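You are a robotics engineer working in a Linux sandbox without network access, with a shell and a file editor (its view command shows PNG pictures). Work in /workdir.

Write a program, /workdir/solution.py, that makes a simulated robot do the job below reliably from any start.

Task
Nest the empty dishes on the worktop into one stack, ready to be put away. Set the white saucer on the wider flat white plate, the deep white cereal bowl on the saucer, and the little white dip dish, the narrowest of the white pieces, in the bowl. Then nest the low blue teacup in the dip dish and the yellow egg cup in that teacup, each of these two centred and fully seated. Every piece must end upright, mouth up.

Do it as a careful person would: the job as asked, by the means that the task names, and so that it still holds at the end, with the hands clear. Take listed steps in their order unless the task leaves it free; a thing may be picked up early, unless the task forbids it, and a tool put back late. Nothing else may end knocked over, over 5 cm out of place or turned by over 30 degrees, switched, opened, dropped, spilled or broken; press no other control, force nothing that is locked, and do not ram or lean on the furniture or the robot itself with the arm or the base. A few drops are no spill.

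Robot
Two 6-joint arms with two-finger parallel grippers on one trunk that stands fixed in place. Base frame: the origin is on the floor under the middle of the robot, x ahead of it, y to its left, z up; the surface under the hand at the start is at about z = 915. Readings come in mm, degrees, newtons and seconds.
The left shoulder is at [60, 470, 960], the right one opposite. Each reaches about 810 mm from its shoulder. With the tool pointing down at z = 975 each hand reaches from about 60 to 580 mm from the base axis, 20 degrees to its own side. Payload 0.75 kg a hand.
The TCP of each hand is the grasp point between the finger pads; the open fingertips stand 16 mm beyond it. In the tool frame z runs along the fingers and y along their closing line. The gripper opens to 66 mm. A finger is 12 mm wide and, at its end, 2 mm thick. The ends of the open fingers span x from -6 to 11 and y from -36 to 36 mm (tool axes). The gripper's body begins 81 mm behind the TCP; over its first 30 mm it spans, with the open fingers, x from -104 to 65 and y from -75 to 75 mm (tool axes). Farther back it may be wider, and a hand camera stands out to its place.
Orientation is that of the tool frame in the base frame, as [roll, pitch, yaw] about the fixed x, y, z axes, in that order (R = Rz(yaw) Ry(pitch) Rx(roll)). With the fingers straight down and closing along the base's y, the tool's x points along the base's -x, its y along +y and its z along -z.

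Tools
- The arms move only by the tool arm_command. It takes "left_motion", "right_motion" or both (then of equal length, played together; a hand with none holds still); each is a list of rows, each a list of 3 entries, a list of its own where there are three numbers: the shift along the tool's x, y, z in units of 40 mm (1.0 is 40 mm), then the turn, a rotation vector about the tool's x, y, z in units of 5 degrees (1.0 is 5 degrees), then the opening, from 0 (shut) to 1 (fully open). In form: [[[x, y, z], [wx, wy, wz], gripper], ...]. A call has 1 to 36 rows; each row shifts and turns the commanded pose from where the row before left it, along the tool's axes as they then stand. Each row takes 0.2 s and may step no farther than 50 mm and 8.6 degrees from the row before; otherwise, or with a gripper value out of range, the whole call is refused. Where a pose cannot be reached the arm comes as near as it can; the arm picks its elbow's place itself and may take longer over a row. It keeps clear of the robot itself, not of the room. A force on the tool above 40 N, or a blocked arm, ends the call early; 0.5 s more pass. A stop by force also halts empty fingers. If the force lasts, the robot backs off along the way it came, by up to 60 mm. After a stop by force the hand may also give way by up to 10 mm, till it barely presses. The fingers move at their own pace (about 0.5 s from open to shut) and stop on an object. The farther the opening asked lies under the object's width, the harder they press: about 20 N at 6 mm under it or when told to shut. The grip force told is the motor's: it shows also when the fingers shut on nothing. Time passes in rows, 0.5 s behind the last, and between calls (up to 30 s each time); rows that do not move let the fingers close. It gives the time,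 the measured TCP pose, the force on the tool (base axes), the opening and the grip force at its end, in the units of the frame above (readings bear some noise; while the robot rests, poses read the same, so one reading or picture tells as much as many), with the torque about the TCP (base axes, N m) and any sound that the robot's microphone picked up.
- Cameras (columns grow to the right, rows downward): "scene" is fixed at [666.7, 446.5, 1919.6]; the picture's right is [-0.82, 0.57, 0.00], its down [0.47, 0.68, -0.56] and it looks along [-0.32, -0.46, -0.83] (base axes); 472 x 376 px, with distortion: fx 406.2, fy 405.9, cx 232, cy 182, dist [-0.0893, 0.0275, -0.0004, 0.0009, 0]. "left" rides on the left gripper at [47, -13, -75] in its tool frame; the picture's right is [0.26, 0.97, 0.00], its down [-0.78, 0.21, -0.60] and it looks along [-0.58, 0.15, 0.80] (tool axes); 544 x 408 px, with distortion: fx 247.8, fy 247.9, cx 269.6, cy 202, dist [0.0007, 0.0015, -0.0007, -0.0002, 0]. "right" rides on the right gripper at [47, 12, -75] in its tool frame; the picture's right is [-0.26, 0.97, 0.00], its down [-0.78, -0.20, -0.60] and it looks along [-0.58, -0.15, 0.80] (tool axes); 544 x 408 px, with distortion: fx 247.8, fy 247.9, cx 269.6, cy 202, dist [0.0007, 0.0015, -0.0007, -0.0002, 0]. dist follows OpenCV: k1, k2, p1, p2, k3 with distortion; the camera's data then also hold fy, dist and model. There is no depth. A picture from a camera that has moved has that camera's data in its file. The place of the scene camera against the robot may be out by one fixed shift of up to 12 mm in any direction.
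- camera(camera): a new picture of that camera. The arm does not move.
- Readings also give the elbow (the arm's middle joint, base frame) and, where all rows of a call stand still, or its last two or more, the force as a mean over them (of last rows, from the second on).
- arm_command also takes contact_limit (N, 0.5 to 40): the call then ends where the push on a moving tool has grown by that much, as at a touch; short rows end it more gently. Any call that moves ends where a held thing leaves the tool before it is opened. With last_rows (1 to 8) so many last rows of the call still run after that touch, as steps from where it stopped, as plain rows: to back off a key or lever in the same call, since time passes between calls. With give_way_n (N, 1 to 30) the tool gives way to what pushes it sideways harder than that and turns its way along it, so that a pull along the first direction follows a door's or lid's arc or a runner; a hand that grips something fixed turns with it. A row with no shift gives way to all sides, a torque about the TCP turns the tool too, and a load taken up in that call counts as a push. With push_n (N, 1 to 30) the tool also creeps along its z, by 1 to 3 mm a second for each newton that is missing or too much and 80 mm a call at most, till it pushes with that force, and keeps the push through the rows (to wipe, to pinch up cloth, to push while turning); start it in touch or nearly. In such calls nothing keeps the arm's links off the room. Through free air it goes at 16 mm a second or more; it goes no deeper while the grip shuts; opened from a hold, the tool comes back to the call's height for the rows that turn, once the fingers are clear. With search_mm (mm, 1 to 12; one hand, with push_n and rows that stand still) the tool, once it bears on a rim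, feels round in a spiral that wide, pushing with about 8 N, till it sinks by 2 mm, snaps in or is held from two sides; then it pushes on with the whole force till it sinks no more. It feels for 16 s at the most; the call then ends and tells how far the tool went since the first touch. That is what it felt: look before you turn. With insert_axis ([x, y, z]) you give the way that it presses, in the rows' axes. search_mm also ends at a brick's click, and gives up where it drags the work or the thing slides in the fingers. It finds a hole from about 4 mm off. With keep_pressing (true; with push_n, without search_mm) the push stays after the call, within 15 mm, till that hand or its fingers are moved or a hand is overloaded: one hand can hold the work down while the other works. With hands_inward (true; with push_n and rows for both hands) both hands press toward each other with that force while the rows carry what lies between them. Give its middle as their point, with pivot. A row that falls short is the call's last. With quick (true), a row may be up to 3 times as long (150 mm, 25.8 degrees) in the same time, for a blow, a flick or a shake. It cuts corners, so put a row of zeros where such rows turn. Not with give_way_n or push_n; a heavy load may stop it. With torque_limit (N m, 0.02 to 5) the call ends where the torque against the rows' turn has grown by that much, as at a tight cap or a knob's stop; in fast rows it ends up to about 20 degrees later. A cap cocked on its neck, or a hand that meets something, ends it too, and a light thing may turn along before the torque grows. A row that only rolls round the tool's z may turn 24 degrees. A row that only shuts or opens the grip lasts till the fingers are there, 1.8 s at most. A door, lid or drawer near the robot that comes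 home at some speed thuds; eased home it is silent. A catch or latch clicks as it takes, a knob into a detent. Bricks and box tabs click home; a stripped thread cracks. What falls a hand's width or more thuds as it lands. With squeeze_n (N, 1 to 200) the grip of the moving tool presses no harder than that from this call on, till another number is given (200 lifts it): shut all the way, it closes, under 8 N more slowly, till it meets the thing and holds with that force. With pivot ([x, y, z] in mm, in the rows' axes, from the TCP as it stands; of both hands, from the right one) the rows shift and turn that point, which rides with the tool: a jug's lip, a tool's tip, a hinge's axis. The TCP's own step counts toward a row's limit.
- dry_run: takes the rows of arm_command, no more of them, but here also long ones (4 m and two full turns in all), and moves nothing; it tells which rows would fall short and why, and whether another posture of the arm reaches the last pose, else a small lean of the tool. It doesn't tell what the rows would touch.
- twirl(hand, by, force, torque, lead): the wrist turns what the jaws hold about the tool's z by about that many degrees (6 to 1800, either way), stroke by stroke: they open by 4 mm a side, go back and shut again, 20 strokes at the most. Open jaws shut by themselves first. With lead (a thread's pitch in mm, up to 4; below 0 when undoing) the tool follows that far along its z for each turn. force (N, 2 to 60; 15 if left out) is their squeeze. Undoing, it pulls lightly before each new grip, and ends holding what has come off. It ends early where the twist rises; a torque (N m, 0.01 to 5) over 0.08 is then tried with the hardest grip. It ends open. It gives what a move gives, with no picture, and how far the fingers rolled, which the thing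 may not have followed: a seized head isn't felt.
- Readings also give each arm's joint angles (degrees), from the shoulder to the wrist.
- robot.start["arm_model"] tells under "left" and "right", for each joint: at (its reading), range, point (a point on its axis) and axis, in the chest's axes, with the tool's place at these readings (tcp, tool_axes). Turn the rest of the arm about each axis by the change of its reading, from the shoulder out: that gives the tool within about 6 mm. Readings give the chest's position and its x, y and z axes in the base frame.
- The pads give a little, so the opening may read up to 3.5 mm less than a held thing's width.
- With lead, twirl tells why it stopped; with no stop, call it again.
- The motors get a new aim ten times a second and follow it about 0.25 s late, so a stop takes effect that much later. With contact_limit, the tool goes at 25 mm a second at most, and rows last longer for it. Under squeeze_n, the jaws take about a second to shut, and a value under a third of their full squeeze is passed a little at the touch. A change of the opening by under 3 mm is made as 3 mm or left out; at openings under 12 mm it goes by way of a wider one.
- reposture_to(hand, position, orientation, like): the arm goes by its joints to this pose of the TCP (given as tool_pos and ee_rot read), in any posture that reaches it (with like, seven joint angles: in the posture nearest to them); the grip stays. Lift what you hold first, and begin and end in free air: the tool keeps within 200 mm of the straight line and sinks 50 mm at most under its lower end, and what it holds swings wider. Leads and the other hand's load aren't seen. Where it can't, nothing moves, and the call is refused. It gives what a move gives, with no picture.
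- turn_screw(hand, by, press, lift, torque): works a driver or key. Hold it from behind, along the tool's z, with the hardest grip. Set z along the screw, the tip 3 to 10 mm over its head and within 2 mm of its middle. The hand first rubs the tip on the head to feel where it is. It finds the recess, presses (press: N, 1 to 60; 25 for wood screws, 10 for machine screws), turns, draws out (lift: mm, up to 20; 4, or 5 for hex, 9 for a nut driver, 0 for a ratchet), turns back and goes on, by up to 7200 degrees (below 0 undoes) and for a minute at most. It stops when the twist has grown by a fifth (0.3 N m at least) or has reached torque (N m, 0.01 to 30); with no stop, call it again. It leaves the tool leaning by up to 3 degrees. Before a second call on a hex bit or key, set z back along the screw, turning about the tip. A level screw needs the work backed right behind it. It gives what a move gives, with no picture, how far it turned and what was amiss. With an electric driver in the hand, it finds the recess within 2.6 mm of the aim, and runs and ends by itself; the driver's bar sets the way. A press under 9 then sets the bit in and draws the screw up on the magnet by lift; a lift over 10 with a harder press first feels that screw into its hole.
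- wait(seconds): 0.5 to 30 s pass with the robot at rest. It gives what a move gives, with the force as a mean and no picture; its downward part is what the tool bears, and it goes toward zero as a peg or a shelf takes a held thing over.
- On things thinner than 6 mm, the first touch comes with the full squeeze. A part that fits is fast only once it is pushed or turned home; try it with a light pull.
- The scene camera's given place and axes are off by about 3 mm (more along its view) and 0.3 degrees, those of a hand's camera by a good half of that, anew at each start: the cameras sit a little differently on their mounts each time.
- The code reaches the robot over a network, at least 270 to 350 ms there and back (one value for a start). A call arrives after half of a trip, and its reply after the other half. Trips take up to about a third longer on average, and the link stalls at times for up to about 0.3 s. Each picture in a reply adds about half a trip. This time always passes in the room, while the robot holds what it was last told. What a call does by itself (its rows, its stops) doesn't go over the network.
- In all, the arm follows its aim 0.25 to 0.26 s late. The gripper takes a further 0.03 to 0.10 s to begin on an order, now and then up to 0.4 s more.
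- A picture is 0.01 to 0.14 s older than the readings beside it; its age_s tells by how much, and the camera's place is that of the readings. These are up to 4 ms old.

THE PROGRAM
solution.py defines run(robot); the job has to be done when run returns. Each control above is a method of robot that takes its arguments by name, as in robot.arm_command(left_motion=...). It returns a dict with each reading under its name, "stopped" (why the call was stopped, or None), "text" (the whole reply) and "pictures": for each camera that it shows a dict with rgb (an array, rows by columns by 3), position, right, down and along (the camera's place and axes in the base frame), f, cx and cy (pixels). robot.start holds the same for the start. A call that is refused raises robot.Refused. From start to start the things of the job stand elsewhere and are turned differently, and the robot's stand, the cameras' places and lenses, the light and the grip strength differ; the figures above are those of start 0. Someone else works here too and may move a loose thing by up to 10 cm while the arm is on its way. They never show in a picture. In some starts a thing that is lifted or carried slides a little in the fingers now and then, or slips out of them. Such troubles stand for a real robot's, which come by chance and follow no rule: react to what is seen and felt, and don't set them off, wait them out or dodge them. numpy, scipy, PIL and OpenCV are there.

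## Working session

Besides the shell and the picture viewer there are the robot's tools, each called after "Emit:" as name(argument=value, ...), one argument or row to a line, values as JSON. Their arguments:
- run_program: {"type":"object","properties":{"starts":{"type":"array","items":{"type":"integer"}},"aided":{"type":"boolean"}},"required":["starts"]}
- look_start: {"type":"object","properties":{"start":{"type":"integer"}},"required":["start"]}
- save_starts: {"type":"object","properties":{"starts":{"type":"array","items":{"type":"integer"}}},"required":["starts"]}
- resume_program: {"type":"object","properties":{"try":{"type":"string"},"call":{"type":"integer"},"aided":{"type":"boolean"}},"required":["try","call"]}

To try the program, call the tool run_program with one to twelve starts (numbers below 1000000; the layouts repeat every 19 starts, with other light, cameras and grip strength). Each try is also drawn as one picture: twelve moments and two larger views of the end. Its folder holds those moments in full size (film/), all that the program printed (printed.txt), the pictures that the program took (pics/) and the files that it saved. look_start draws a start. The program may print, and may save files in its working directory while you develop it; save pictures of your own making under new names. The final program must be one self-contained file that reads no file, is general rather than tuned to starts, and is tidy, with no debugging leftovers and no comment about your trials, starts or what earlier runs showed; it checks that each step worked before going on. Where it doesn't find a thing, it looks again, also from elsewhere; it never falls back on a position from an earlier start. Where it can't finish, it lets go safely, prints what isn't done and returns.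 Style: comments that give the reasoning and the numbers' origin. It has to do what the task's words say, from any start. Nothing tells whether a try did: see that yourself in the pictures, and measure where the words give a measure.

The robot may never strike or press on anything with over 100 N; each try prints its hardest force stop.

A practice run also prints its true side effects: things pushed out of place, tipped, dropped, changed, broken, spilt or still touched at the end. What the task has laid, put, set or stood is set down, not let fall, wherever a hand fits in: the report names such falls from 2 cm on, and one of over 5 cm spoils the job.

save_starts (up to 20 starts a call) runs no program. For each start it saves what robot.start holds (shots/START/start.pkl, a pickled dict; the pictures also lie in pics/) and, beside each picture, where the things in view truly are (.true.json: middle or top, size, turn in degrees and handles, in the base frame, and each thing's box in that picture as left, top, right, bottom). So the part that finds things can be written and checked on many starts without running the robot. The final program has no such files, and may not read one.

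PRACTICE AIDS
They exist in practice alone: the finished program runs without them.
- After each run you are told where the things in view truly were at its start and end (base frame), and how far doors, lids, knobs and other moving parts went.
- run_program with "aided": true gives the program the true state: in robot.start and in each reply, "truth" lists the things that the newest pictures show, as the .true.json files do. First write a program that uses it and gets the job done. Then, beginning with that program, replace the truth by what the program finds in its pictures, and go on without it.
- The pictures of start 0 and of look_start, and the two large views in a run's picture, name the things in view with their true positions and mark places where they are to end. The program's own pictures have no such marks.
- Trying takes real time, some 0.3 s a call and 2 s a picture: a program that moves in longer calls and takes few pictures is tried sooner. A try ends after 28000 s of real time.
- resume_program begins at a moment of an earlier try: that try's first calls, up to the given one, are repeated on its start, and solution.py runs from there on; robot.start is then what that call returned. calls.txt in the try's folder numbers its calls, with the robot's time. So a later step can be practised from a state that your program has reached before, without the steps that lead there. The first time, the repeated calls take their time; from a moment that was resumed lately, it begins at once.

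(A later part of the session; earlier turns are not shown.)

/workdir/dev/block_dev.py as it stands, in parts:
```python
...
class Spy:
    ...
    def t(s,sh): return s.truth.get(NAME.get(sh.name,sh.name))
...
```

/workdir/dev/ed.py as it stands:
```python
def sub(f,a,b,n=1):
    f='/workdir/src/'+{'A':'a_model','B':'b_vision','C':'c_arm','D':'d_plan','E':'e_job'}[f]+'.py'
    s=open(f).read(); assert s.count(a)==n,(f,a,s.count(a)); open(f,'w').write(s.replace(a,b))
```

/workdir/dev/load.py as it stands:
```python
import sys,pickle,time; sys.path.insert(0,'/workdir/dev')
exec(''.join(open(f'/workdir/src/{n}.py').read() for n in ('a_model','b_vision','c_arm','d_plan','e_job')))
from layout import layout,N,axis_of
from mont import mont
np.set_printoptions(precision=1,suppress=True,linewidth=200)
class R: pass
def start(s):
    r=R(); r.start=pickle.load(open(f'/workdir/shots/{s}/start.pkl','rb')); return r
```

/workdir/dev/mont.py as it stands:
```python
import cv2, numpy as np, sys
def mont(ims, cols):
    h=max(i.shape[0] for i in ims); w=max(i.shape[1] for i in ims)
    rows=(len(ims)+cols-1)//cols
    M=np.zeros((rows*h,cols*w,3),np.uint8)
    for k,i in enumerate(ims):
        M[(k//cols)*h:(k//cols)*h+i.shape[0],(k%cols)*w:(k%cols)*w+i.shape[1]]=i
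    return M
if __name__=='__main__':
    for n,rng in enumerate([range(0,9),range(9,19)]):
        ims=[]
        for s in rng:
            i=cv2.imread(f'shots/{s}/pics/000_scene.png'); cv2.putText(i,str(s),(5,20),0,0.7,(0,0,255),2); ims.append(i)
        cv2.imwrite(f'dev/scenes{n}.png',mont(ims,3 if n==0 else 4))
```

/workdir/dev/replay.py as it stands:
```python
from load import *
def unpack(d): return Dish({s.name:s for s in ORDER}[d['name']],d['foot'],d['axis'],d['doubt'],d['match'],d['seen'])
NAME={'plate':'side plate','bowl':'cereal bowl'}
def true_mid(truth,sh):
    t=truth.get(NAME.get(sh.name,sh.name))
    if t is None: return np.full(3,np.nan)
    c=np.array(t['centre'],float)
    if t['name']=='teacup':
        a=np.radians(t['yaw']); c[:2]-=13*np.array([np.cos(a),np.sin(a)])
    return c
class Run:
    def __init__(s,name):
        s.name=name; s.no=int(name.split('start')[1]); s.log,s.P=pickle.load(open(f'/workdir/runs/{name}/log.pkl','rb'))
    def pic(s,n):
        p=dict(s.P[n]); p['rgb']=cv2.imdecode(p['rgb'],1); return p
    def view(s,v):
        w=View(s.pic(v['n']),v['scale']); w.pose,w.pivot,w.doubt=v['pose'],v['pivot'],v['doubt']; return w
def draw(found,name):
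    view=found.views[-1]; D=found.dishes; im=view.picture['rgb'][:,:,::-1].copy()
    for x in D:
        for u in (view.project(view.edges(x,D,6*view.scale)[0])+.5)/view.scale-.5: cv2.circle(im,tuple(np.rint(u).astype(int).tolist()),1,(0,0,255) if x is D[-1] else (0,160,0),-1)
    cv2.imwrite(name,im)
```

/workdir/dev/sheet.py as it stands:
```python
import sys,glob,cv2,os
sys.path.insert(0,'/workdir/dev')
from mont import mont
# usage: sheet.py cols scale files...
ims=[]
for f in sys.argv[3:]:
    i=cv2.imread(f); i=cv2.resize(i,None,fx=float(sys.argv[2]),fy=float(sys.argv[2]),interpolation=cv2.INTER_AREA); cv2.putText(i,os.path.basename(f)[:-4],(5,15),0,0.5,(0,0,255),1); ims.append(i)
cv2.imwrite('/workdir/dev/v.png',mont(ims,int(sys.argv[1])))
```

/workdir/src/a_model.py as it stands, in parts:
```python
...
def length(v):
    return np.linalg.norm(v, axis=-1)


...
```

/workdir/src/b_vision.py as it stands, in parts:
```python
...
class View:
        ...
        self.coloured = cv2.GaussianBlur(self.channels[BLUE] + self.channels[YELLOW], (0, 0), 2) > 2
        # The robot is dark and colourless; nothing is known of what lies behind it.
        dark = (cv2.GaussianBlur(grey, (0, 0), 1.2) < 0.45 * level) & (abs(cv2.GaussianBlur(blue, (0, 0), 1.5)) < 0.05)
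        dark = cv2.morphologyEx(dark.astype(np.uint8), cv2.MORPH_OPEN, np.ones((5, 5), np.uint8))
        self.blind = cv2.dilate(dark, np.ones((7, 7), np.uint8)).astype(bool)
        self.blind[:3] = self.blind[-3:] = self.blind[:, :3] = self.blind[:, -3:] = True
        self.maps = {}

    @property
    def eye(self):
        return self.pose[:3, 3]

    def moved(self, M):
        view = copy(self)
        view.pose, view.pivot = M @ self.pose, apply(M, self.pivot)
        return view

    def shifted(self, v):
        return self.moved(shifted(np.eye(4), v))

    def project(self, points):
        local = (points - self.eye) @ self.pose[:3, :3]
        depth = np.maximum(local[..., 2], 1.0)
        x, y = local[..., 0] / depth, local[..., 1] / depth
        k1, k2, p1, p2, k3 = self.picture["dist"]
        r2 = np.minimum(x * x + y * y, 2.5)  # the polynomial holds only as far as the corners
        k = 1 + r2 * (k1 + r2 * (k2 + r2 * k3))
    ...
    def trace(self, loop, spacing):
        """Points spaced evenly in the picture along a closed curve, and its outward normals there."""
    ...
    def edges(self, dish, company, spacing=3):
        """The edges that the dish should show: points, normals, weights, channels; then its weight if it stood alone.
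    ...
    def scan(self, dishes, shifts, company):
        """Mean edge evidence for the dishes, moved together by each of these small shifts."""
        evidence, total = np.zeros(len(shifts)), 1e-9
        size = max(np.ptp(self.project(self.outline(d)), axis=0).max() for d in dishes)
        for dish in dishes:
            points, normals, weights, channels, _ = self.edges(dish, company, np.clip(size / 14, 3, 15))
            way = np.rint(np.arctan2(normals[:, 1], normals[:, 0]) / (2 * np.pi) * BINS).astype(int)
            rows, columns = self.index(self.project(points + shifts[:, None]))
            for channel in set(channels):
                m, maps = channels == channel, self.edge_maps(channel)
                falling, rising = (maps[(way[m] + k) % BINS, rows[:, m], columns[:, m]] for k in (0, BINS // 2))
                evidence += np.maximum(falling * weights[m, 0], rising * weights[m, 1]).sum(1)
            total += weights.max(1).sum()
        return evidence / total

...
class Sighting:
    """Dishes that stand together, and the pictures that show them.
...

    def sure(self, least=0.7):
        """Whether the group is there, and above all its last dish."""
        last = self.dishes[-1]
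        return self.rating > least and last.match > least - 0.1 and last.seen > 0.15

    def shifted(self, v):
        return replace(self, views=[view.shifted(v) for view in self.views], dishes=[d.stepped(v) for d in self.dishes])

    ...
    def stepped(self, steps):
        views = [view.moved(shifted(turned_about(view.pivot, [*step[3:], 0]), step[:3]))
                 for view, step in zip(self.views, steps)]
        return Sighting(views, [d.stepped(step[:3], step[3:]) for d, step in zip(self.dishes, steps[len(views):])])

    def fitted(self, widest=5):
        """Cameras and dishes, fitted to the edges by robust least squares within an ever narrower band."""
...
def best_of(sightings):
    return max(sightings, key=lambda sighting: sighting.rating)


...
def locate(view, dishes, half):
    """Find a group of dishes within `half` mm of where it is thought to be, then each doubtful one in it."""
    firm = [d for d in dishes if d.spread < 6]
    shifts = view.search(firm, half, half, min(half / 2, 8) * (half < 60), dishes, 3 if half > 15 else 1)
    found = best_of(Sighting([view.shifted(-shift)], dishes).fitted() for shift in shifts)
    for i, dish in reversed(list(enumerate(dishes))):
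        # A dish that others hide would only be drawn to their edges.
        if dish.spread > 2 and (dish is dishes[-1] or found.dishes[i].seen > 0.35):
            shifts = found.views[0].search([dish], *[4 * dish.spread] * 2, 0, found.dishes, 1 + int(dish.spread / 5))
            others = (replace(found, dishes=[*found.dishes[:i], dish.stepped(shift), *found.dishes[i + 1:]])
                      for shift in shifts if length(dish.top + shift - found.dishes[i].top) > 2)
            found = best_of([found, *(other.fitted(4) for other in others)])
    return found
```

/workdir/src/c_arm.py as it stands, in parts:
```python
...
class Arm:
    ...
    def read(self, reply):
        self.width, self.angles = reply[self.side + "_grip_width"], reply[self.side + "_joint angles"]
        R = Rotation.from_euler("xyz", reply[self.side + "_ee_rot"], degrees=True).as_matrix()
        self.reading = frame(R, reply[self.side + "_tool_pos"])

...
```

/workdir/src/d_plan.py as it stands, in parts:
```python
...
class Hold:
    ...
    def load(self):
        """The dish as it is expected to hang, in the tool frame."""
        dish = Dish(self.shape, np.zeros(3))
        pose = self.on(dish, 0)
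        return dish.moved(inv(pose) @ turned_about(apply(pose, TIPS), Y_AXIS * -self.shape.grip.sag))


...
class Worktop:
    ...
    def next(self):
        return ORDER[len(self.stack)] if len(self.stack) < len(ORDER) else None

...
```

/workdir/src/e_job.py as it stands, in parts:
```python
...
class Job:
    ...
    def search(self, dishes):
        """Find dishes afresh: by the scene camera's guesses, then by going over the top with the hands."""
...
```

View /workdir/dev/v.png

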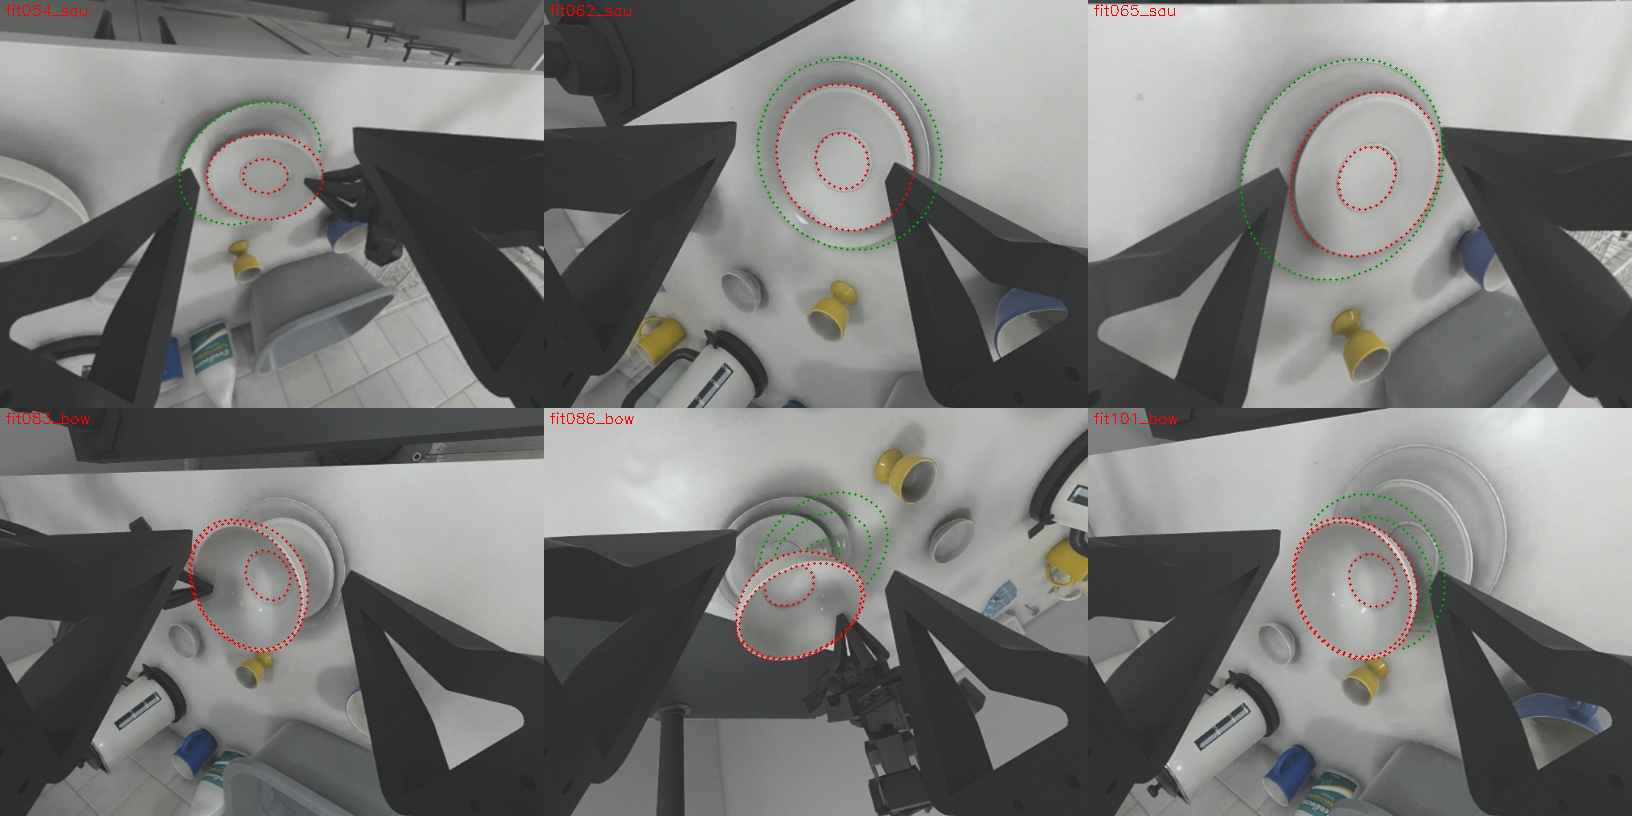

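```bash
cd /workdir; sed -E 's/ +/ /g' runs/028_start119/trace.txt | cut -c1-170 | sed -n '/PLAN.*bowl/,/PLAN.*dip/p' | head -70; sed -E 's/ +/ /g' runs/028_start122/trace.txt | cut -c1-170 | grep -B6 -A3 "Setback"
```

```text
PLAN 65 bowl right pitch -24 side -1 bearings 290 290 cost 1.0 None handle 330
 67 pick bow 1.16/0.5 t0.0 est[ 358. -141.1] true[ 363. -138. 949.]t0
 69 pick bow 1.00/0.4 t0.0 est[ 354.4 -140.2] true[ 363. -138. 949.]t0
 73 shut w 9.5 [ 363. -136. 951.]t3
 75 lifted w 9.5 [ 363. -136. 982.]t3
 79 exam bow 0.00/0.0 0.00/0.0 1.16/0.9 t3.4 rel[-54.6 50. 65. ] err[-61.6 47. -6. ] T2
 81 exam bow 0.12/0.5 0.10/0.5 1.21/0.8 t0.9 rel[-53.7 52.5 65.7] err[-60.7 48.5 -5.3] T2
 81 BOTH bow 0.12/0.3 0.09/0.3 1.18/0.8 t1.6 rel[-53.8 53. 64.8] err[-60.8 49. -6.2] T2
 84 watch bow 0.15/0.6 0.17/0.3 1.06/0.8 t0.8 rel[ 0.3 0.2 52.1] err[-60.7 50.2 -6.9] T1
 84 watch bow 0.16/0.6 0.18/0.3 1.06/0.8 t1.2 rel[ 0.2 -0.3 51. ] err[-60.8 49.7 -8. ] T1
 88 watch bow 0.17/0.6 0.19/0.3 1.08/0.8 t0.9 rel[ 0.9 2.6 39.7] err[-60.1 50.6 -5.3] T1
 89 seat w 3.5 pla[305. 108. 925.]t0 sau[309. 109. 936.]t9 bow[370. 61. 970.]t1
 91 open w 31.8 pla[305. 108. 925.]t0 sau[311. 108. 939.]t15 bow[366. 64. 967.]t8
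 92 out pla[305. 108. 925.]t0 sau[311. 108. 939.]t15 bow[366. 64. 967.]t8
 95 exam bow 0.23/0.5 0.11/0.3 1.17/1.0 t7.8 rel[ 0.1 -6.3 28.5] err[-54.9 37.7 0.5] T8
 98 exam bow 0.14/0.4 0.26/0.1 1.03/0.9 t7.8 rel[ 0.2 -6.4 29.6] err[-54.8 37.6 1.6] T8
 98 BOTH bow 0.17/0.5 0.18/0.2 1.09/0.9 t8.6 rel[-1.3 -5.2 28. ] err[-56.3 38.8 0. ] T8
## 98 The bowl does not sit well.
STACK 0.29 | [305. 108. 925.]t0 [311. 108. 939.]t15
PLAN 100 bowl left pitch 0 side 1 bearings 90 90 cost 0.4 None handle 330
 102 pick bow 0.14/0.3 0.19/0.3 1.12/0.7 t8.6 rel[-0.8 -4.6 28. ] err[-55.8 39.4 -0. ] T8
 104 pick bow 0.12/0.3 0.17/0.2 0.98/0.5 t8.6 rel[-0.9 -4.7 28. ] err[-55.9 39.3 -0. ] T8
 110 shut w 9.8 [362. 65. 966.]t9
 112 lifted w 9.8 [ 361. 67. 1019.]t9
 113 glance30 sau 0.43 0.42/0.8 est[344. 96.] true[308. 110. 931.]t0
 113 glance140 sau 0.74 0.78/1.0 est[305.3 121.1] true[308. 110. 931.]t0
## 113 Setback: the stack has been shifted
 119 seat w 9.8 pla[305. 108. 926.]t1 sau[311. 108. 938.]t13 bow[359. 59. 967.]t3
 121 open w 31.8 pla[305. 108. 925.]t0 sau[311. 107. 939.]t16 bow[356. 60. 966.]t7
 122 out pla[305. 108. 925.]t0 sau[311. 107. 939.]t16 bow[356. 60. 966.]t7
 124 exam bow 0.31/0.4 0.05/0.2 1.23/0.6 t7.6 rel[ 58.5 -64.3 23.7] err[ 13.5 -17.3 -3.3] T7
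 126 exam bow 0.32/0.4 0.07/0.2 1.22/0.6 t8.6 rel[ 59.1 -64.8 22.9] err[ 14.1 -17.8 -4.1] T7
 128 exam bow 0.14/0.5 0.08/0.2 1.19/0.4 t7.8 rel[ 60.7 -65.4 23.3] err[ 15.7 -18.4 -3.7] T7
 128 BOTH bow 0.22/0.5 0.05/0.2 1.20/0.5 t8.1 rel[ 59.9 -65. 23.1] err[ 14.9 -18. -3.9] T7
 133 exam bow 0.13/0.6 0.15/0.3 1.18/0.5 t7.7 rel[ 63.5 -68.5 22. ] err[ 18.5 -21.5 -5. ] T7
 133 BOTH bow 0.20/0.5 0.10/0.2 1.19/0.6 t7.6 rel[ 62.1 -68.6 19.8] err[ 17.1 -21.6 -7.2] T7
## 133 The bowl does not sit well.
STACK 0.21 | [305. 108. 925.]t0 [311. 107. 939.]t16
 135 glance30 bow 0.57 0.60/0.3 est[367.8 46.5] true[356. 60. 966.]t7
 135 glance140 bow 0.56 0.55/0.3 est[365.1 51.9] true[356. 60. 966.]t7
PLAN 135 bowl left pitch -12 side 1 bearings 80 80 cost 0.3 None handle 330
 137 pick bow 0.92/0.3 0.07/0.1 0.56/0.4 t8.4 rel[ 59.9 -64.9 22.9] err[ 14.9 -17.9 -4.1] T7
 139 pick bow 0.89/0.2 0.07/0.1 0.56/0.3 t8.4 rel[ 60.7 -64.2 23. ] err[ 15.7 -17.2 -4. ] T7
 143 shut w 8.5 [364. 57. 964.]t2
 145 lifted w 8.5 [ 364. 57. 1019.]t2
 149 exam bow 0.98/0.6 1.01/0.6 0.90/0.9 t5.7 rel[-15.9 24.9 83. ] err[ 3.1 0.9 -5. ] T8
 151 exam bow 0.90/0.5 1.00/0.6 1.14/0.7 t8.1 rel[-18.7 23.9 87.4] err[ 1.3 -0.1 -1.6] T8
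 151 BOTH bow 0.93/0.5 1.03/0.6 1.05/0.8 t8.2 rel[-18.8 23.3 88.3] err[ 1.2 -0.7 -0.7] T8
 155 watch bow 0.94/0.4 1.07/0.2 1.18/0.6 t0.1 rel[ 1.2 0.7 48.9] err[ 0.2 -0.3 -1.1] T1
 158 watch bow 0.95/0.4 1.11/0.2 1.19/0.6 t0.4 rel[ 1. 0.8 34.7] err[-0. -1.2 -0.3] T0
 159 seat w 8.5 pla[305. 108. 925.]t0 sau[309. 109. 931.]t0 bow[309. 109. 962.]t1
 161 open w 32.5 pla[305. 108. 925.]t0 sau[309. 109. 931.]t0 bow[309. 109. 961.]t0
 162 out pla[305. 108. 925.]t0 sau[309. 109. 931.]t0 bow[309. 109. 961.]t0
 165 exam bow 0.97/0.3 1.10/0.3 1.17/1.0 t2.6 rel[-0.2 -0.6 29.6] err[-0.2 -0.6 -0.4] T0
 167 exam bow 1.01/0.5 1.15/0.3 1.03/0.8 t0.7 rel[ 0.4 -0.1 28.1] err[ 0.4 -0.1 -1.9] T0
 167 BOTH bow 0.99/0.4 1.12/0.3 1.08/0.9 t0.5 rel[ 0.2 -0.2 28.5] err[ 0.2 -0.2 -1.5] T0
STACK 0.29 0.06 | [305. 108. 925.]t0 [309. 109. 931.]t0 [309. 109. 961.]t0
PLAN 169 dip dish right pitch -36 side -1 bearings 290 290 cost 11.4 (array([320., -70., 915.]), 0) handle 330
 145 exam dip 0.79/0.5 1.06/0.3 0.98/0.7 0.97/0.8 t0.3 rel[ 1.3 3.1 -12.7] err[ 2.3 -1.9 -1.7] T0
 145 BOTH dip 0.85/0.5 1.09/0.3 1.09/0.8 0.94/0.8 t1.0 rel[ 0.2 4.4 -11.1] err[ 1.2 -0.6 -0.1] T0
STACK 0.20 0.44 0.40 | [478. -71. 925.]t0 [481. -72. 931.]t0 [481. -78. 961.]t0 [480. -73. 950.]t0
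PLAN 147 teacup left pitch -36 side 1 bearings 100 70 cost 12.3 (array([370., 105., 915.]), 0) handle 275
 149 pick tea 0.91/0.9 t0.0 est[571.2 112.2] true[583.6 122.9 946. ]t0
 152 pick tea 0.88/0.9 t0.0 est[574. 117.6] true[583.6 122.9 946. ]t0
## 165 Setback: the fingers do not get down on the teacup
 166 seat w 29.6 bow[481. -78. 961.]t0 dip[480. -73. 950.]t0 tea[591.4 120.6 949. ]t10
 169 open w 29.6 bow[481. -78. 961.]t0 dip[480. -73. 950.]t0 tea[587.6 119.5 950. ]t16
 171 out bow[481. -78. 961.]t0 dip[480. -73. 950.]t0 tea[590.6 125.9 946. ]t0
```

```bash
cd /workdir/dev; cat > tdrag.py <<'E'
import re,glob,numpy as np
np.set_printoptions(precision=0,suppress=True,linewidth=200)
def vs(l): return [np.array(list(map(float,m.split()))) for m in re.findall(r'\[([-\d\. ]+)\]t',l)]
for r in sorted(glob.glob('/workdir/runs/*/trace.txt')):
    name=r.split('/')[-2]
    if int(name[:3])<16: continue
    L=open(r).read().split('\n')
    for i,l in enumerate(L):
        if re.match(r'\s+\d+ seat w [\d.]+ pla\[[^a-su-z]*sau\[[^a-su-z]*$',l):
            try:
                o=next(x for x in L[i:] if ' out ' in x); op=next(x for x in L[i:] if ' open ' in x); s=next(x for x in L[i:] if x.startswith('STACK'))
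            except StopIteration: continue
            a,b,c=vs(l),vs(o),vs(s)
            if len(c)<2: continue
            d1,d2=np.linalg.norm((b[0]-a[0])[:2]),np.linalg.norm((c[0]-b[0])[:2]); e=[np.linalg.norm((x[1]-x[0])[:2]) for x in (a,b,c)]
            plan=[x for x in L[:i] if x.startswith('PLAN')][-1]; bb=float(plan.split('bearings')[1].split()[1]); u=np.array([np.cos(np.radians(bb)),np.sin(np.radians(bb)),0])
            print(name,'drag %.0f later %.0f'%(d1,d2),'saucer off',np.array(e),'toward fingers at seat %.0f'%((a[1]-a[0])@u),'w',l.split()[3],'tilt at open',re.findall(r'\]t(\d+)',op),plan.split()[3])
E
python3 tdrag.py | sort -k3 -n -r | awk '{print}' | head -32; python3 tdrag.py | wc -l
```

```text
016_start45 drag 9 later 5 saucer off [ 1.  2. 11.] toward fingers at seat 1 w 3.8 tilt at open ['3', '3'] left
016_start45 drag 5 later 0 saucer off [0. 1. 1.] toward fingers at seat 0 w 3.4 tilt at open ['3', '3'] left
016_start43 drag 5 later 0 saucer off [2. 2. 2.] toward fingers at seat 1 w 3.8 tilt at open ['4', '4'] left
016_start47 drag 4 later 0 saucer off [13. 13. 13.] toward fingers at seat 3 w 5.1 tilt at open ['0', '0'] right
016_start44 drag 4 later 0 saucer off [0. 1. 1.] toward fingers at seat 0 w 4.1 tilt at open ['3', '3'] left
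016_start38 drag 2 later 0 saucer off [3. 3. 3.] toward fingers at seat 1 w 3.5 tilt at open ['3', '3'] left
017_start64 drag 1 later 0 saucer off [1. 3. 3.] toward fingers at seat 1 w 3.1 tilt at open ['0', '0'] left
017_start60 drag 1 later 0 saucer off [2. 3. 3.] toward fingers at seat 1 w 3.9 tilt at open ['0', '0'] left
017_start63 drag 0 later 0 saucer off [2. 2. 2.] toward fingers at seat 0 w 3.8 tilt at open ['0', '0'] right
017_start62 drag 0 later 0 saucer off [2. 2. 2.] toward fingers at seat -0 w 2.9 tilt at open ['0', '1'] left
016_start56 drag 0 later 0 saucer off [10. 10. 10.] toward fingers at seat -7 w 3.6 tilt at open ['0', '0'] left
016_start48 drag 0 later 0 saucer off [2. 2. 2.] toward fingers at seat 1 w 3.6 tilt at open ['0', '0'] left
016_start47 drag 0 later 0 saucer off [6. 6. 6.] toward fingers at seat 3 w 3.9 tilt at open ['0', '0'] right
016_start46 drag 0 later 0 saucer off [3. 4. 4.] toward fingers at seat 0 w 2.0 tilt at open ['0', '0'] left
016_start42 drag 0 later 0 saucer off [0. 1. 1.] toward fingers at seat 0 w 3.8 tilt at open ['0', '0'] left
016_start41 drag 0 later 0 saucer off [4. 5. 5.] toward fingers at seat -4 w 4.2 tilt at open ['0', '0'] left
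016_start40 drag 0 later 0 saucer off [7. 8. 8.] toward fingers at seat -1 w 3.9 tilt at open ['0', '0'] left
016_start39 drag 0 later 0 saucer off [2. 2. 2.] toward fingers at seat -0 w 3.6 tilt at open ['0', '0'] left
18Traceback (most recent call last):
  File "/workdir/dev/tdrag.py", line 15, in <module>
    d1,d2=np.linalg.norm((b[0]-a[0])[:2]),np.linalg.norm((c[0]-b[0])[:2]); e=[np.linalg.norm((x[1]-x[0])[:2]) for x in (a,b,c)]
                          ~^^^
IndexError: list index out of range
Traceback (most recent call last):
  File "/workdir/dev/tdrag.py", line 15, in <module>
    d1,d2=np.linalg.norm((b[0]-a[0])[:2]),np.linalg.norm((c[0]-b[0])[:2]); e=[np.linalg.norm((x[1]-x[0])[:2]) for x in (a,b,c)]
                          ~^^^
IndexError: list index out of range
```

```bash
cd /workdir/dev; cat > e6.py <<'E'
from ed import *
sub('B','''    def sure(self, least=0.7):
        """Whether the group is there, and above all its last dish."""
        last = self.dishes[-1]
        return self.rating > least and last.match > least - 0.1 and last.seen > 0.15
''','''    @property
    def support(self):
        """The measure for comparing fits: edges count for or against, so nothing is gained by hiding a dish."""
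        return sum(d.seen * (d.match - 0.45) for d in self.dishes)

    def sure(self, least=0.7):
        """Whether the group is there as a whole, and both its last dish and the rest by themselves."""
        *rest, last = self.dishes
        return (self.rating > least and last.match > least - 0.1 and last.seen > 0.15
                and (not rest or replace(self, dishes=rest).rating > least - 0.15))
''')
sub('B','''    return max(sightings, key=lambda sighting: sighting.rating)
''','''    return max(sightings, key=lambda sighting: sighting.support)
''')
sub('B','''    firm = [d for d in dishes if d.spread < 6]
    shifts = view.search(firm, half, half, min(half / 2, 8) * (half < 60), dishes, 3 if half > 15 else 1)
    found = best_of(Sighting([view.shifted(-shift)], dishes).fitted() for shift in shifts)
    for i, dish in reversed(list(enumerate(dishes))):
        # A dish that others hide would only be drawn to their edges.
        if dish.spread > 2 and (dish is dishes[-1] or found.dishes[i].seen > 0.35):
            shifts = found.views[0].search([dish], *[4 * dish.spread] * 2, 0, found.dishes, 1 + int(dish.spread / 5))
            others = (replace(found, dishes=[*found.dishes[:i], dish.stepped(shift), *found.dishes[i + 1:]])
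                      for shift in shifts if length(dish.top + shift - found.dishes[i].top) > 2)
            found = best_of([found, *(other.fitted(4) for other in others)])
    return found
''','''    def one_by_one(found):
        for i, dish in reversed(list(enumerate(dishes))):
            # A dish that others hide would only be drawn to their edges.
            if dish.spread > 2 and (dish is dishes[-1] or found.dishes[i].seen > 0.35):
                reach, count = 4 * dish.spread, 1 + int(dish.spread / 5)
                others = (replace(found, dishes=[*found.dishes[:i], dish.stepped(shift), *found.dishes[i + 1:]])
                          for shift in found.views[0].search([dish], reach, reach, 0, found.dishes, count)
                          if length(dish.top + shift - found.dishes[i].top) > 2)
                found = best_of([found, *(other.fitted(4) for other in others)])
        return found

    firm = [d for d in dishes if d.spread < 6]
    shifts = view.search(firm, half, half, min(half / 2, 8) * (half < 60), dishes, 3 if half > 15 else 1)
    return best_of(one_by_one(Sighting([view.shifted(-shift)], dishes).fitted()) for shift in shifts)
''')
E
python3 e6.py; cat > treg.py <<'E'
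# redo all logged looks at groups; results to a pickle
from replay import *
import glob
k,of=int(sys.argv[1]),int(sys.argv[2]); out=[]
runs=[r.split('/')[-2] for r in sorted(glob.glob('/workdir/runs/*/log.pkl'))]
runs=[n for n in runs if int(n[:3])>=int(sys.argv[3])][::-1][k::of]
for name in runs:
    R=Run(name)
    for e in R.log:
        if not e['given'] or len(e['found'])<2 or e['tag'] in('glance','watch'): continue
        view=R.view(e['given'][0]); g=[unpack(d) for d in e['given'][1]]
        t=time.time(); f=locate(view,g,e['half']); t=time.time()-t
        out.append(dict(name=name,n=e['n'],tag=e['tag'],half=e['half'],t=t,old=e['found'],new=[dict(name=d.shape.name,foot=d.foot,axis=d.axis,doubt=d.doubt,match=d.match,seen=d.seen) for d in f.dishes],truth=e['truth'],carried=g[-1].spread>9 and g[-1].spread<11))
    pickle.dump(out,open(f'reg{k}.pkl','wb'))
E
cat > treg2.py <<'E'
from replay import *
out=sum((pickle.load(open(f'reg{k}.pkl','rb')) for k in (0,1)),[])
print(len(out),'mean time %.1f'%np.mean([o['t'] for o in out]))
def err(D,T):
    e=[(d.middle-D[-1].middle)-(true_mid(T,d.shape)-true_mid(T,D[-1].shape)) for d in D[:-1] if d.seen>.25 or d is D[0]]
    return np.nanmax(length(np.array(e)[:,:2]))
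def oldsure(S,l): return S.rating>l and S.dishes[-1].match>l-.1 and S.dishes[-1].seen>.15
C=Counter(); E=[]
for o in out:
    a,b=(Sighting([],[unpack(d) for d in o[k]]) for k in('old','new')); l=.58 if o['tag']=='pick' else .65 if o['half']<30 or o['carried'] else .7
    sa,sb=oldsure(a,l),b.sure(l); ea,eb=err(a.dishes,o['truth']),err(b.dishes,o['truth'])
    C[('sure' if sa else 'no')+('BAD' if sa and ea>15 else ''),('sure' if sb else 'no')+('BAD' if sb and eb>15 else '')]+=1
    if sa and sb: E.append((ea,eb))
    if sa!=sb or (sb and (eb>15 or eb>ea+4)): print(o['name'],o['n'],o['tag'],o['half'],sa,'%.0f'%ea,' '.join('%.2f/%.1f'%(d.match,d.seen) for d in a.dishes),'=>',sb,'%.0f'%eb,' '.join('%.2f/%.1f'%(d.match,d.seen) for d in b.dishes))
print(C); print(np.nanmean(E,0),np.nanpercentile(E,90,0))
E
export OMP_NUM_THREADS=1 OPENBLAS_NUM_THREADS=1; (timeout 560 python3 treg.py 0 2 20 & timeout 560 python3 treg.py 1 2 20; wait); python3 treg2.py 2>&1 | grep -v Warn | cut -c1-200
```

```text
736 mean time 1.0
028_start127 83 exam 40 True 63 0.00/0.0 0.00/0.0 0.74/0.9 => False 62 0.00/0.0 0.00/0.0 1.12/0.9
028_start127 101 exam 40 True 65 0.23/0.5 0.17/0.3 1.13/1.0 => False 65 0.23/0.5 0.18/0.3 1.13/1.0
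028_start127 121 exam 40 True 65 0.24/0.6 0.24/0.3 1.12/0.8 1.02/0.9 => True 65 0.24/0.6 0.24/0.3 1.12/0.8 1.02/0.9
028_start127 123 exam 25 True 69 0.21/0.6 0.22/0.4 1.19/0.8 0.94/0.8 => True 72 0.22/0.6 0.24/0.4 1.20/0.8 0.98/0.8
028_start127 154 exam 40 True 66 0.24/0.5 0.20/0.2 1.17/0.9 1.13/0.8 => True 66 0.23/0.5 0.22/0.2 1.18/0.9 1.13/0.8
028_start127 157 exam 25 True 68 0.07/0.4 0.15/0.2 1.12/0.8 1.17/0.7 => True 68 0.07/0.4 0.15/0.2 1.12/0.8 1.17/0.7
028_start127 199 exam 40 True 68 0.21/0.5 0.41/0.1 1.15/0.9 1.05/0.7 => True 67 0.20/0.5 0.49/0.1 1.16/0.9 1.07/0.8
028_start127 234 exam 40 True 66 0.22/0.4 0.14/0.2 1.07/0.7 0.83/0.7 0.70/0.7 => True 66 0.21/0.4 0.14/0.2 1.07/0.7 0.83/0.7 0.72/0.7
028_start127 244 exam 40 True 67 0.21/0.4 0.14/0.3 1.08/0.7 0.82/0.7 0.67/0.7 => True 67 0.21/0.4 0.14/0.3 1.08/0.7 0.82/0.7 0.67/0.7
028_start127 273 exam 40 True 70 0.20/0.5 0.67/0.1 1.12/0.8 0.78/0.1 1.15/0.8 => True 70 0.20/0.5 0.67/0.1 1.12/0.8 0.78/0.1 1.15/0.8
028_start127 276 exam 25 True 70 0.08/0.4 0.19/0.2 1.08/0.8 0.05/0.0 1.20/0.6 => True 70 0.08/0.4 0.19/0.2 1.08/0.8 0.04/0.0 1.20/0.6
028_start127 327 exam 40 True 67 0.14/0.5 0.18/0.2 1.12/0.7 1.20/0.2 0.77/0.6 0.95/0.4 => True 67 0.14/0.5 0.18/0.2 1.12/0.7 1.20/0.2 0.77/0.6 0.95/0.4
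028_start127 348 exam 40 True 65 0.20/0.5 0.57/0.1 1.09/0.8 0.76/0.1 1.03/0.6 1.05/0.6 => True 65 0.20/0.5 0.57/0.1 1.09/0.8 0.76/0.1 1.03/0.6 1.05/0.6
028_start127 351 exam 25 True 65 0.07/0.4 0.15/0.2 1.11/0.8 0.75/0.1 1.02/0.5 0.90/0.5 => True 65 0.07/0.4 0.15/0.2 1.11/0.8 0.75/0.1 1.02/0.5 0.90/0.5
028_start119 79 exam 40 True 78 0.00/0.0 0.00/0.0 1.16/0.9 => False 75 0.00/0.0 0.00/0.0 1.16/0.9
028_start119 95 exam 40 True 72 0.23/0.5 0.11/0.3 1.17/1.0 => False 79 0.17/0.5 0.68/0.1 1.17/1.0
028_start119 98 exam 25 True 70 0.14/0.4 0.26/0.1 1.03/0.9 => False 73 0.14/0.4 0.00/0.0 1.03/0.9
028_start119 102 pick 25 True 72 0.14/0.3 0.19/0.3 1.12/0.7 => False 72 0.14/0.3 0.19/0.3 1.12/0.7
028_start119 126 exam 40 True 19 0.32/0.4 0.07/0.2 1.22/0.6 => False 32 0.46/0.5 0.36/0.8 1.24/0.9
028_start119 137 pick 25 True 19 0.92/0.3 0.07/0.1 0.56/0.4 => True 19 0.92/0.3 0.07/0.1 0.56/0.4
028_start119 139 pick 8 True 19 0.89/0.2 0.07/0.1 0.56/0.3 => True 19 0.89/0.2 0.07/0.1 0.56/0.3
027_start66 100 exam 40 False 7 0.99/0.6 1.01/0.4 1.09/0.9 0.35/0.1 0.56/0.5 => True 6 0.99/0.6 0.99/0.4 1.08/0.9 0.42/0.1 0.62/0.6
027_start66 100 exam 140 False 7 0.99/0.6 1.01/0.4 1.09/0.9 0.34/0.1 0.56/0.5 => True 6 0.98/0.6 0.99/0.4 1.09/0.8 0.39/0.1 0.75/0.6
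027_start66 170 exam 40 True 17 0.49/0.5 0.87/0.4 1.15/0.6 0.08/0.0 0.55/0.1 0.84/0.3 => True 17 0.49/0.5 0.87/0.4 1.09/0.7 0.01/0.0 0.28/0.1 0.90/0.4
027_start66 172 exam 25 True 19 0.39/0.5 0.90/0.2 1.08/0.7 0.61/0.1 1.19/0.4 1.00/0.5 => True 19 0.39/0.5 0.90/0.2 1.08/0.7 0.61/0.1 1.19/0.4 1.00/0.5
020_start93 172 exam 40 True 2 0.95/0.4 1.07/0.1 1.00/0.5 0.70/0.4 0.77/0.6 => True 6 0.99/0.4 1.05/0.1 1.01/0.5 0.76/0.4 0.78/0.6
028_start122 215 exam 40 True 1 0.85/0.5 0.96/0.1 0.94/0.4 0.71/0.5 0.79/0.7 => True 6 0.82/0.5 0.94/0.1 0.95/0.4 0.69/0.5 0.84/0.7
022_start113 164 exam 40 False 7 0.54/0.6 0.94/0.2 0.89/0.8 0.44/0.6 => True 26 0.80/0.6 0.89/0.2 0.85/0.7 0.88/0.7
Counter({('sure', 'sure'): 666, ('no', 'no'): 43, ('sureBAD', 'sureBAD'): 16, ('sureBAD', 'no'): 7, ('no', 'sure'): 2, ('sureBAD', 'sure'): 1, ('no', 'sureBAD'): 1})
[3.9 3.9] [6.4 6.3]
```

```bash
cd /workdir/dev; cat > tcand.py <<'E'
from replay import *
for name,n in (('028_start127',83),('028_start119',79),('028_start127',62)):
    R=Run(name); e=[x for x in R.log if x['n']==n][0]
    view=R.view(e['given'][0]); g=[unpack(d) for d in e['given'][1]]
    print(name,[ (d.shape.name,d.middle,true_mid(e['truth'],d.shape)) for d in g])
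    firm=[d for d in g if d.spread<6]
    shifts=view.search(firm,40,40,8,g,8)
    draw(Sighting([view],g),f'/tmp/g{n}.png')
    for i,s in enumerate(shifts):
        f=Sighting([view.shifted(-s)],g).fitted()
        print(s,'%.2f'%f.support,' '.join('%.2f/%.1f'%(d.match,d.seen) for d in f.dishes),(f.dishes[-1].middle-f.dishes[0].middle))
        if i<2: draw(f,f'/tmp/g{n}_{i}.png')
E
python3 tcand.py; cd ..; python3 dev/sheet.py 3 1 /tmp/g83.png /tmp/g83_0.png /tmp/g83_1.png /tmp/g79.png /tmp/g79_0.png /tmp/g79_1.png
```

```text
028_start127 [('plate', array([349.5,  80. , 925. ]), array([351.,  80., 925.])), ('saucer', array([347.2,  89.1, 931. ]), array([350.,  93., 931.])), ('bowl', array([ 346.5,   87.7, 1007.2]), array([ 350.,   93., 1008.]))]
[ 25.5 -51.    9.4] -0.14 0.71/0.6 0.23/0.6 0.22/0.8 [-6.3 10.5 84.2]
[ 35.9 -56.4  -6.4] -0.18 0.61/0.7 0.22/0.6 0.27/0.8 [ 0.1 10.4 82.6]
[ 46.2 -59.   -6.2] -0.26 0.62/0.7 0.14/0.6 0.23/0.9 [ 0.2  9.8 82.6]
[ 38.3 -53.6   9.6] -0.05 0.87/0.7 0.14/0.6 0.27/0.8 [-3.5  6.6 80.5]
[ 23.1 -59.   -6.5] -0.21 0.48/0.6 0.29/0.6 0.27/0.8 [-11.1   2.   79.3]
[-5.  -5.3 -8. ] 1.03 0.71/0.5 1.08/0.4 1.12/0.9 [-4.1 12.5 86.5]
[ 56.4 -64.1  -5.9] -0.35 0.51/0.7 0.06/0.6 0.26/0.8 [-6.9 13.2 83.2]
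[ 48.5 -58.7   9.9] -0.34 0.54/0.7 0.06/0.6 0.24/0.8 [-0.9  7.5 84.8]
028_start119 [('plate', array([306.6, 111. , 925. ]), array([305., 108., 925.])), ('saucer', array([309. , 112.7, 931. ]), array([308., 110., 931.])), ('bowl', array([ 308.3,  112.1, 1005.8]), array([ 315.,  113., 1002.]))]
[ 53.  -45.4   9.6] -0.15 0.88/0.7 0.11/0.6 0.16/0.8 [-1.7  1.5 79.3]
[ 60.8 -48.2  -6.3] -0.31 0.66/0.7 0.12/0.6 0.16/0.9 [-0.1 -0.9 73.9]
[ 63.1 -50.4   9.8] -0.27 0.71/0.7 0.11/0.6 0.15/0.9 [-0.7  5.5 79.7]
[ 50.7 -50.7  -6.4] -0.24 0.69/0.7 0.15/0.6 0.19/0.9 [-1.6  0.1 82.7]
[ 2.6 -2.7 -7.9] 1.17 0.94/0.4 1.15/0.4 1.16/0.9 [ 8.1  6.4 79.9]
[-0.1  2.7  7.9] 0.84 0.96/0.4 1.13/0.5 0.80/0.9 [ 8.5  5.9 78.8]
[ 22.9 -22.9  -7.3] -0.32 0.48/0.6 0.19/0.4 0.21/0.9 [ 2.7  4.3 74.3]
[ 58.2 -55.6   1.8] -0.26 0.69/0.7 0.12/0.5 0.17/0.8 [-2.1  3.  74.7]
028_start127 [('plate', array([352.1,  51.3, 925. ]), array([351.,  80., 925.])), ('saucer', array([352.1,  51.3, 931. ]), array([350.,  93., 931.]))]
[-11.8  35.5   7. ] 0.66 0.53/0.9 1.12/0.9 [-2.8  4.3  4.7]
[-7.8 21.6 -0.6] 0.59 0.88/0.9 0.69/0.9 [-1.3  4.8  8.2]
[-11.8  33.3  -1. ] 0.50 0.33/0.9 1.12/0.9 [-1.9  4.2  7.3]
[-7.9 27.7  7.2] 0.58 0.72/0.9 0.84/0.9 [-3.6  5.8  6.7]
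[-5.8 21.4 -8.6] 0.57 0.89/0.9 0.65/0.9 [0.4 4.7 7.8]
[-13.8  21.8   7.3] 0.40 0.88/0.9 0.47/0.9 [-0.7  6.6  6. ]
[-3.8 11.6 -8.3] 0.22 0.58/0.9 0.56/0.9 [-2.3  9.   7.1]
[-13.7  31.2  -8.9] 0.43 0.26/0.9 1.12/0.9 [-0.4  3.4 13.3]
```

View /workdir/dev/v.png

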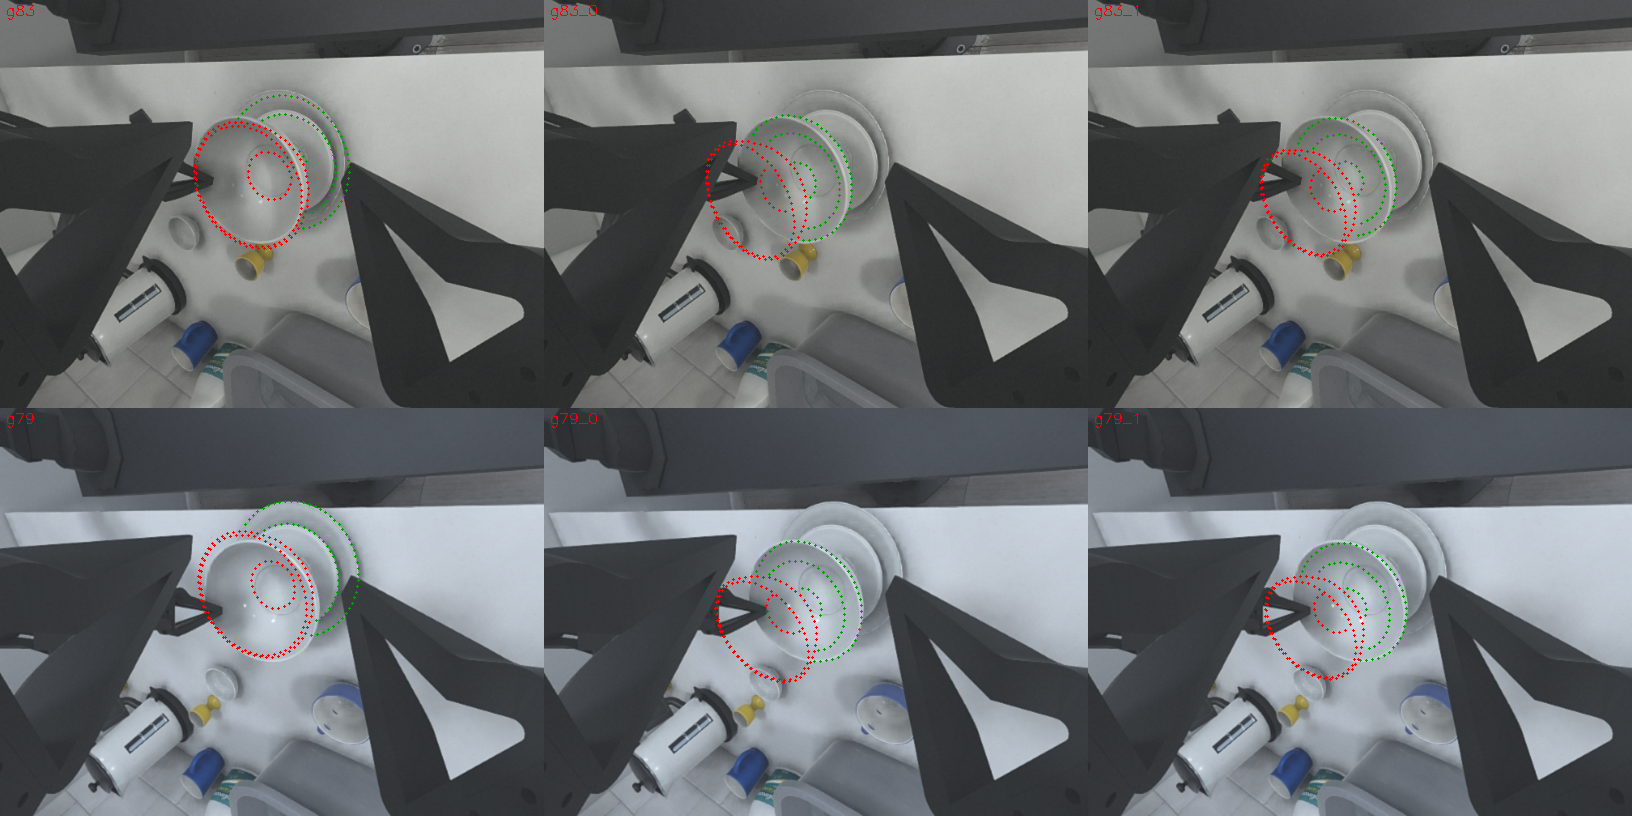

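```bash
cd /workdir/dev; cat > e7.py <<'E'
from ed import *
sub('B','''        """Mean edge evidence for the dishes, moved together by each of these small shifts."""
''','''        """Edge evidence for the dishes, moved together by each of these small shifts; hidden edges give none."""
''')
sub('B','''            points, normals, weights, channels, _ = self.edges(dish, company, np.clip(size / 14, 3, 15))
''','''            points, normals, weights, channels, expected = self.edges(dish, company, np.clip(size / 14, 3, 15))
''')
sub('B','''            total += weights.max(1).sum()
''','''            total += expected
''')
E
python3 e7.py; python3 tcand.py | head -18;  export OMP_NUM_THREADS=1 OPENBLAS_NUM_THREADS=1; (timeout 540 python3 treg.py 0 2 20 & timeout 540 python3 treg.py 1 2 20; wait); python3 treg2.py 2>&1 | grep -v Warn | grep -v "028_start127 [123][0-9][0-9]" | cut -c1-200
```

```text
028_start127 [('plate', array([349.5,  80. , 925. ]), array([351.,  80., 925.])), ('saucer', array([347.2,  89.1, 931. ]), array([350.,  93., 931.])), ('bowl', array([ 346.5,   87.7, 1007.2]), array([ 350.,   93., 1008.]))]
[-5.  -5.3 -8. ] 1.03 0.71/0.5 1.08/0.4 1.12/0.9 [-4.1 12.5 86.5]
[-7.8 -2.4  7.9] 1.14 0.86/0.5 1.13/0.4 1.12/0.9 [-4.6 12.1 82.3]
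[ -7.8 -20.3   8.3] -0.18 0.47/0.6 0.29/0.5 0.31/0.8 [-2.2 10.2 81.8]
[-10.2 -10.2   0.1] 0.79 0.87/0.5 1.07/0.5 0.73/0.9 [-3.7 10.7 83.5]
[-30.8  -7.5   7.7] -0.21 0.30/0.6 0.53/0.4 0.26/0.8 [-0.6 11.6 83.3]
[ 20.6 -18.1  -7.3] -0.35 0.38/0.6 0.24/0.5 0.23/0.9 [-6.5 10.5 81.6]
[-2.6  2.6 -0.1] 1.13 0.84/0.5 1.14/0.4 1.11/0.9 [-4.1 11.5 82.7]
[-25.6 -12.8  -0.1] -0.25 0.33/0.6 0.41/0.5 0.26/0.8 [-0.8 10.2 85.9]
028_start119 [('plate', array([306.6, 111. , 925. ]), array([305., 108., 925.])), ('saucer', array([309. , 112.7, 931. ]), array([308., 110., 931.])), ('bowl', array([ 308.3,  112.1, 1005.8]), array([ 315.,  113., 1002.]))]
[ 2.6 -2.7 -7.9] 1.17 0.94/0.4 1.15/0.4 1.16/0.9 [ 8.1  6.4 79.9]
[-0.1  2.7  7.9] 0.84 0.96/0.4 1.13/0.5 0.80/0.9 [ 8.5  5.9 78.8]
[7.6 2.5 0. ] 0.84 0.95/0.4 1.14/0.5 0.80/0.9 [ 8.7  5.5 79.4]
[ 32.8 -20.1   8.8] -0.28 0.36/0.6 0.55/0.6 0.14/0.9 [ 0.7 -0.5 81. ]
[ 7.5 -4.9  8.2] 0.00 0.56/0.5 0.43/0.5 0.40/0.9 [ 7.1  4.5 77.8]
[ 20.2 -20.2   0.7] -0.40 0.47/0.6 0.21/0.5 0.13/0.9 [ 1.   0.5 81.6]
[ 53.  -45.4   9.6] -0.15 0.88/0.7 0.11/0.6 0.16/0.8 [-1.7  1.5 79.3]
[ 27.9 -17.9  -7.3] -0.35 0.47/0.6 0.27/0.5 0.15/0.9 [ 3.5 -0.6 77.8]
736 mean time 1.0
028_start119 95 exam 40 True 72 0.23/0.5 0.11/0.3 1.17/1.0 => False 79 0.17/0.5 0.68/0.1 1.17/1.0
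028_start119 98 exam 25 True 70 0.14/0.4 0.26/0.1 1.03/0.9 => False 73 0.14/0.4 0.00/0.0 1.03/0.9
028_start119 102 pick 25 True 72 0.14/0.3 0.19/0.3 1.12/0.7 => False 72 0.14/0.3 0.19/0.3 1.12/0.7
028_start119 126 exam 40 True 19 0.32/0.4 0.07/0.2 1.22/0.6 => False 32 0.46/0.5 0.36/0.8 1.24/0.9
028_start119 137 pick 25 True 19 0.92/0.3 0.07/0.1 0.56/0.4 => True 19 0.92/0.3 0.07/0.1 0.56/0.4
028_start119 139 pick 8 True 19 0.89/0.2 0.07/0.1 0.56/0.3 => True 19 0.89/0.2 0.07/0.1 0.56/0.3
027_start66 100 exam 40 False 7 0.99/0.6 1.01/0.4 1.09/0.9 0.35/0.1 0.56/0.5 => True 6 0.99/0.6 0.99/0.4 1.08/0.9 0.42/0.1 0.62/0.6
027_start66 100 exam 140 False 7 0.99/0.6 1.01/0.4 1.09/0.9 0.34/0.1 0.56/0.5 => True 6 0.98/0.6 0.99/0.4 1.09/0.8 0.39/0.1 0.75/0.6
027_start66 170 exam 40 True 17 0.49/0.5 0.87/0.4 1.15/0.6 0.08/0.0 0.55/0.1 0.84/0.3 => True 17 0.49/0.5 0.87/0.4 1.09/0.7 0.01/0.0 0.28/0.1 0.90/0.4
027_start66 172 exam 25 True 19 0.39/0.5 0.90/0.2 1.08/0.7 0.61/0.1 1.19/0.4 1.00/0.5 => True 19 0.39/0.5 0.90/0.2 1.08/0.7 0.61/0.1 1.19/0.4 1.00/0.5
022_start108 71 exam 40 False 52 0.88/0.3 0.00/0.0 0.35/0.9 => True 2 0.96/0.5 1.16/0.4 1.17/0.9
020_start93 172 exam 40 True 2 0.95/0.4 1.07/0.1 1.00/0.5 0.70/0.4 0.77/0.6 => True 6 0.99/0.4 1.05/0.1 1.01/0.5 0.76/0.4 0.78/0.6
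028_start122 215 exam 40 True 1 0.85/0.5 0.96/0.1 0.94/0.4 0.71/0.5 0.79/0.7 => True 6 0.82/0.5 0.94/0.1 0.95/0.4 0.69/0.5 0.84/0.7
022_start113 164 exam 40 False 7 0.54/0.6 0.94/0.2 0.89/0.8 0.44/0.6 => True 26 0.80/0.6 0.89/0.2 0.85/0.7 0.88/0.7
Counter({('sure', 'sure'): 666, ('no', 'no'): 42, ('sureBAD', 'sureBAD'): 16, ('sureBAD', 'no'): 5, ('sureBAD', 'sure'): 3, ('no', 'sure'): 3, ('no', 'sureBAD'): 1})
[4.1 3.9] [6.6 6.3]
```

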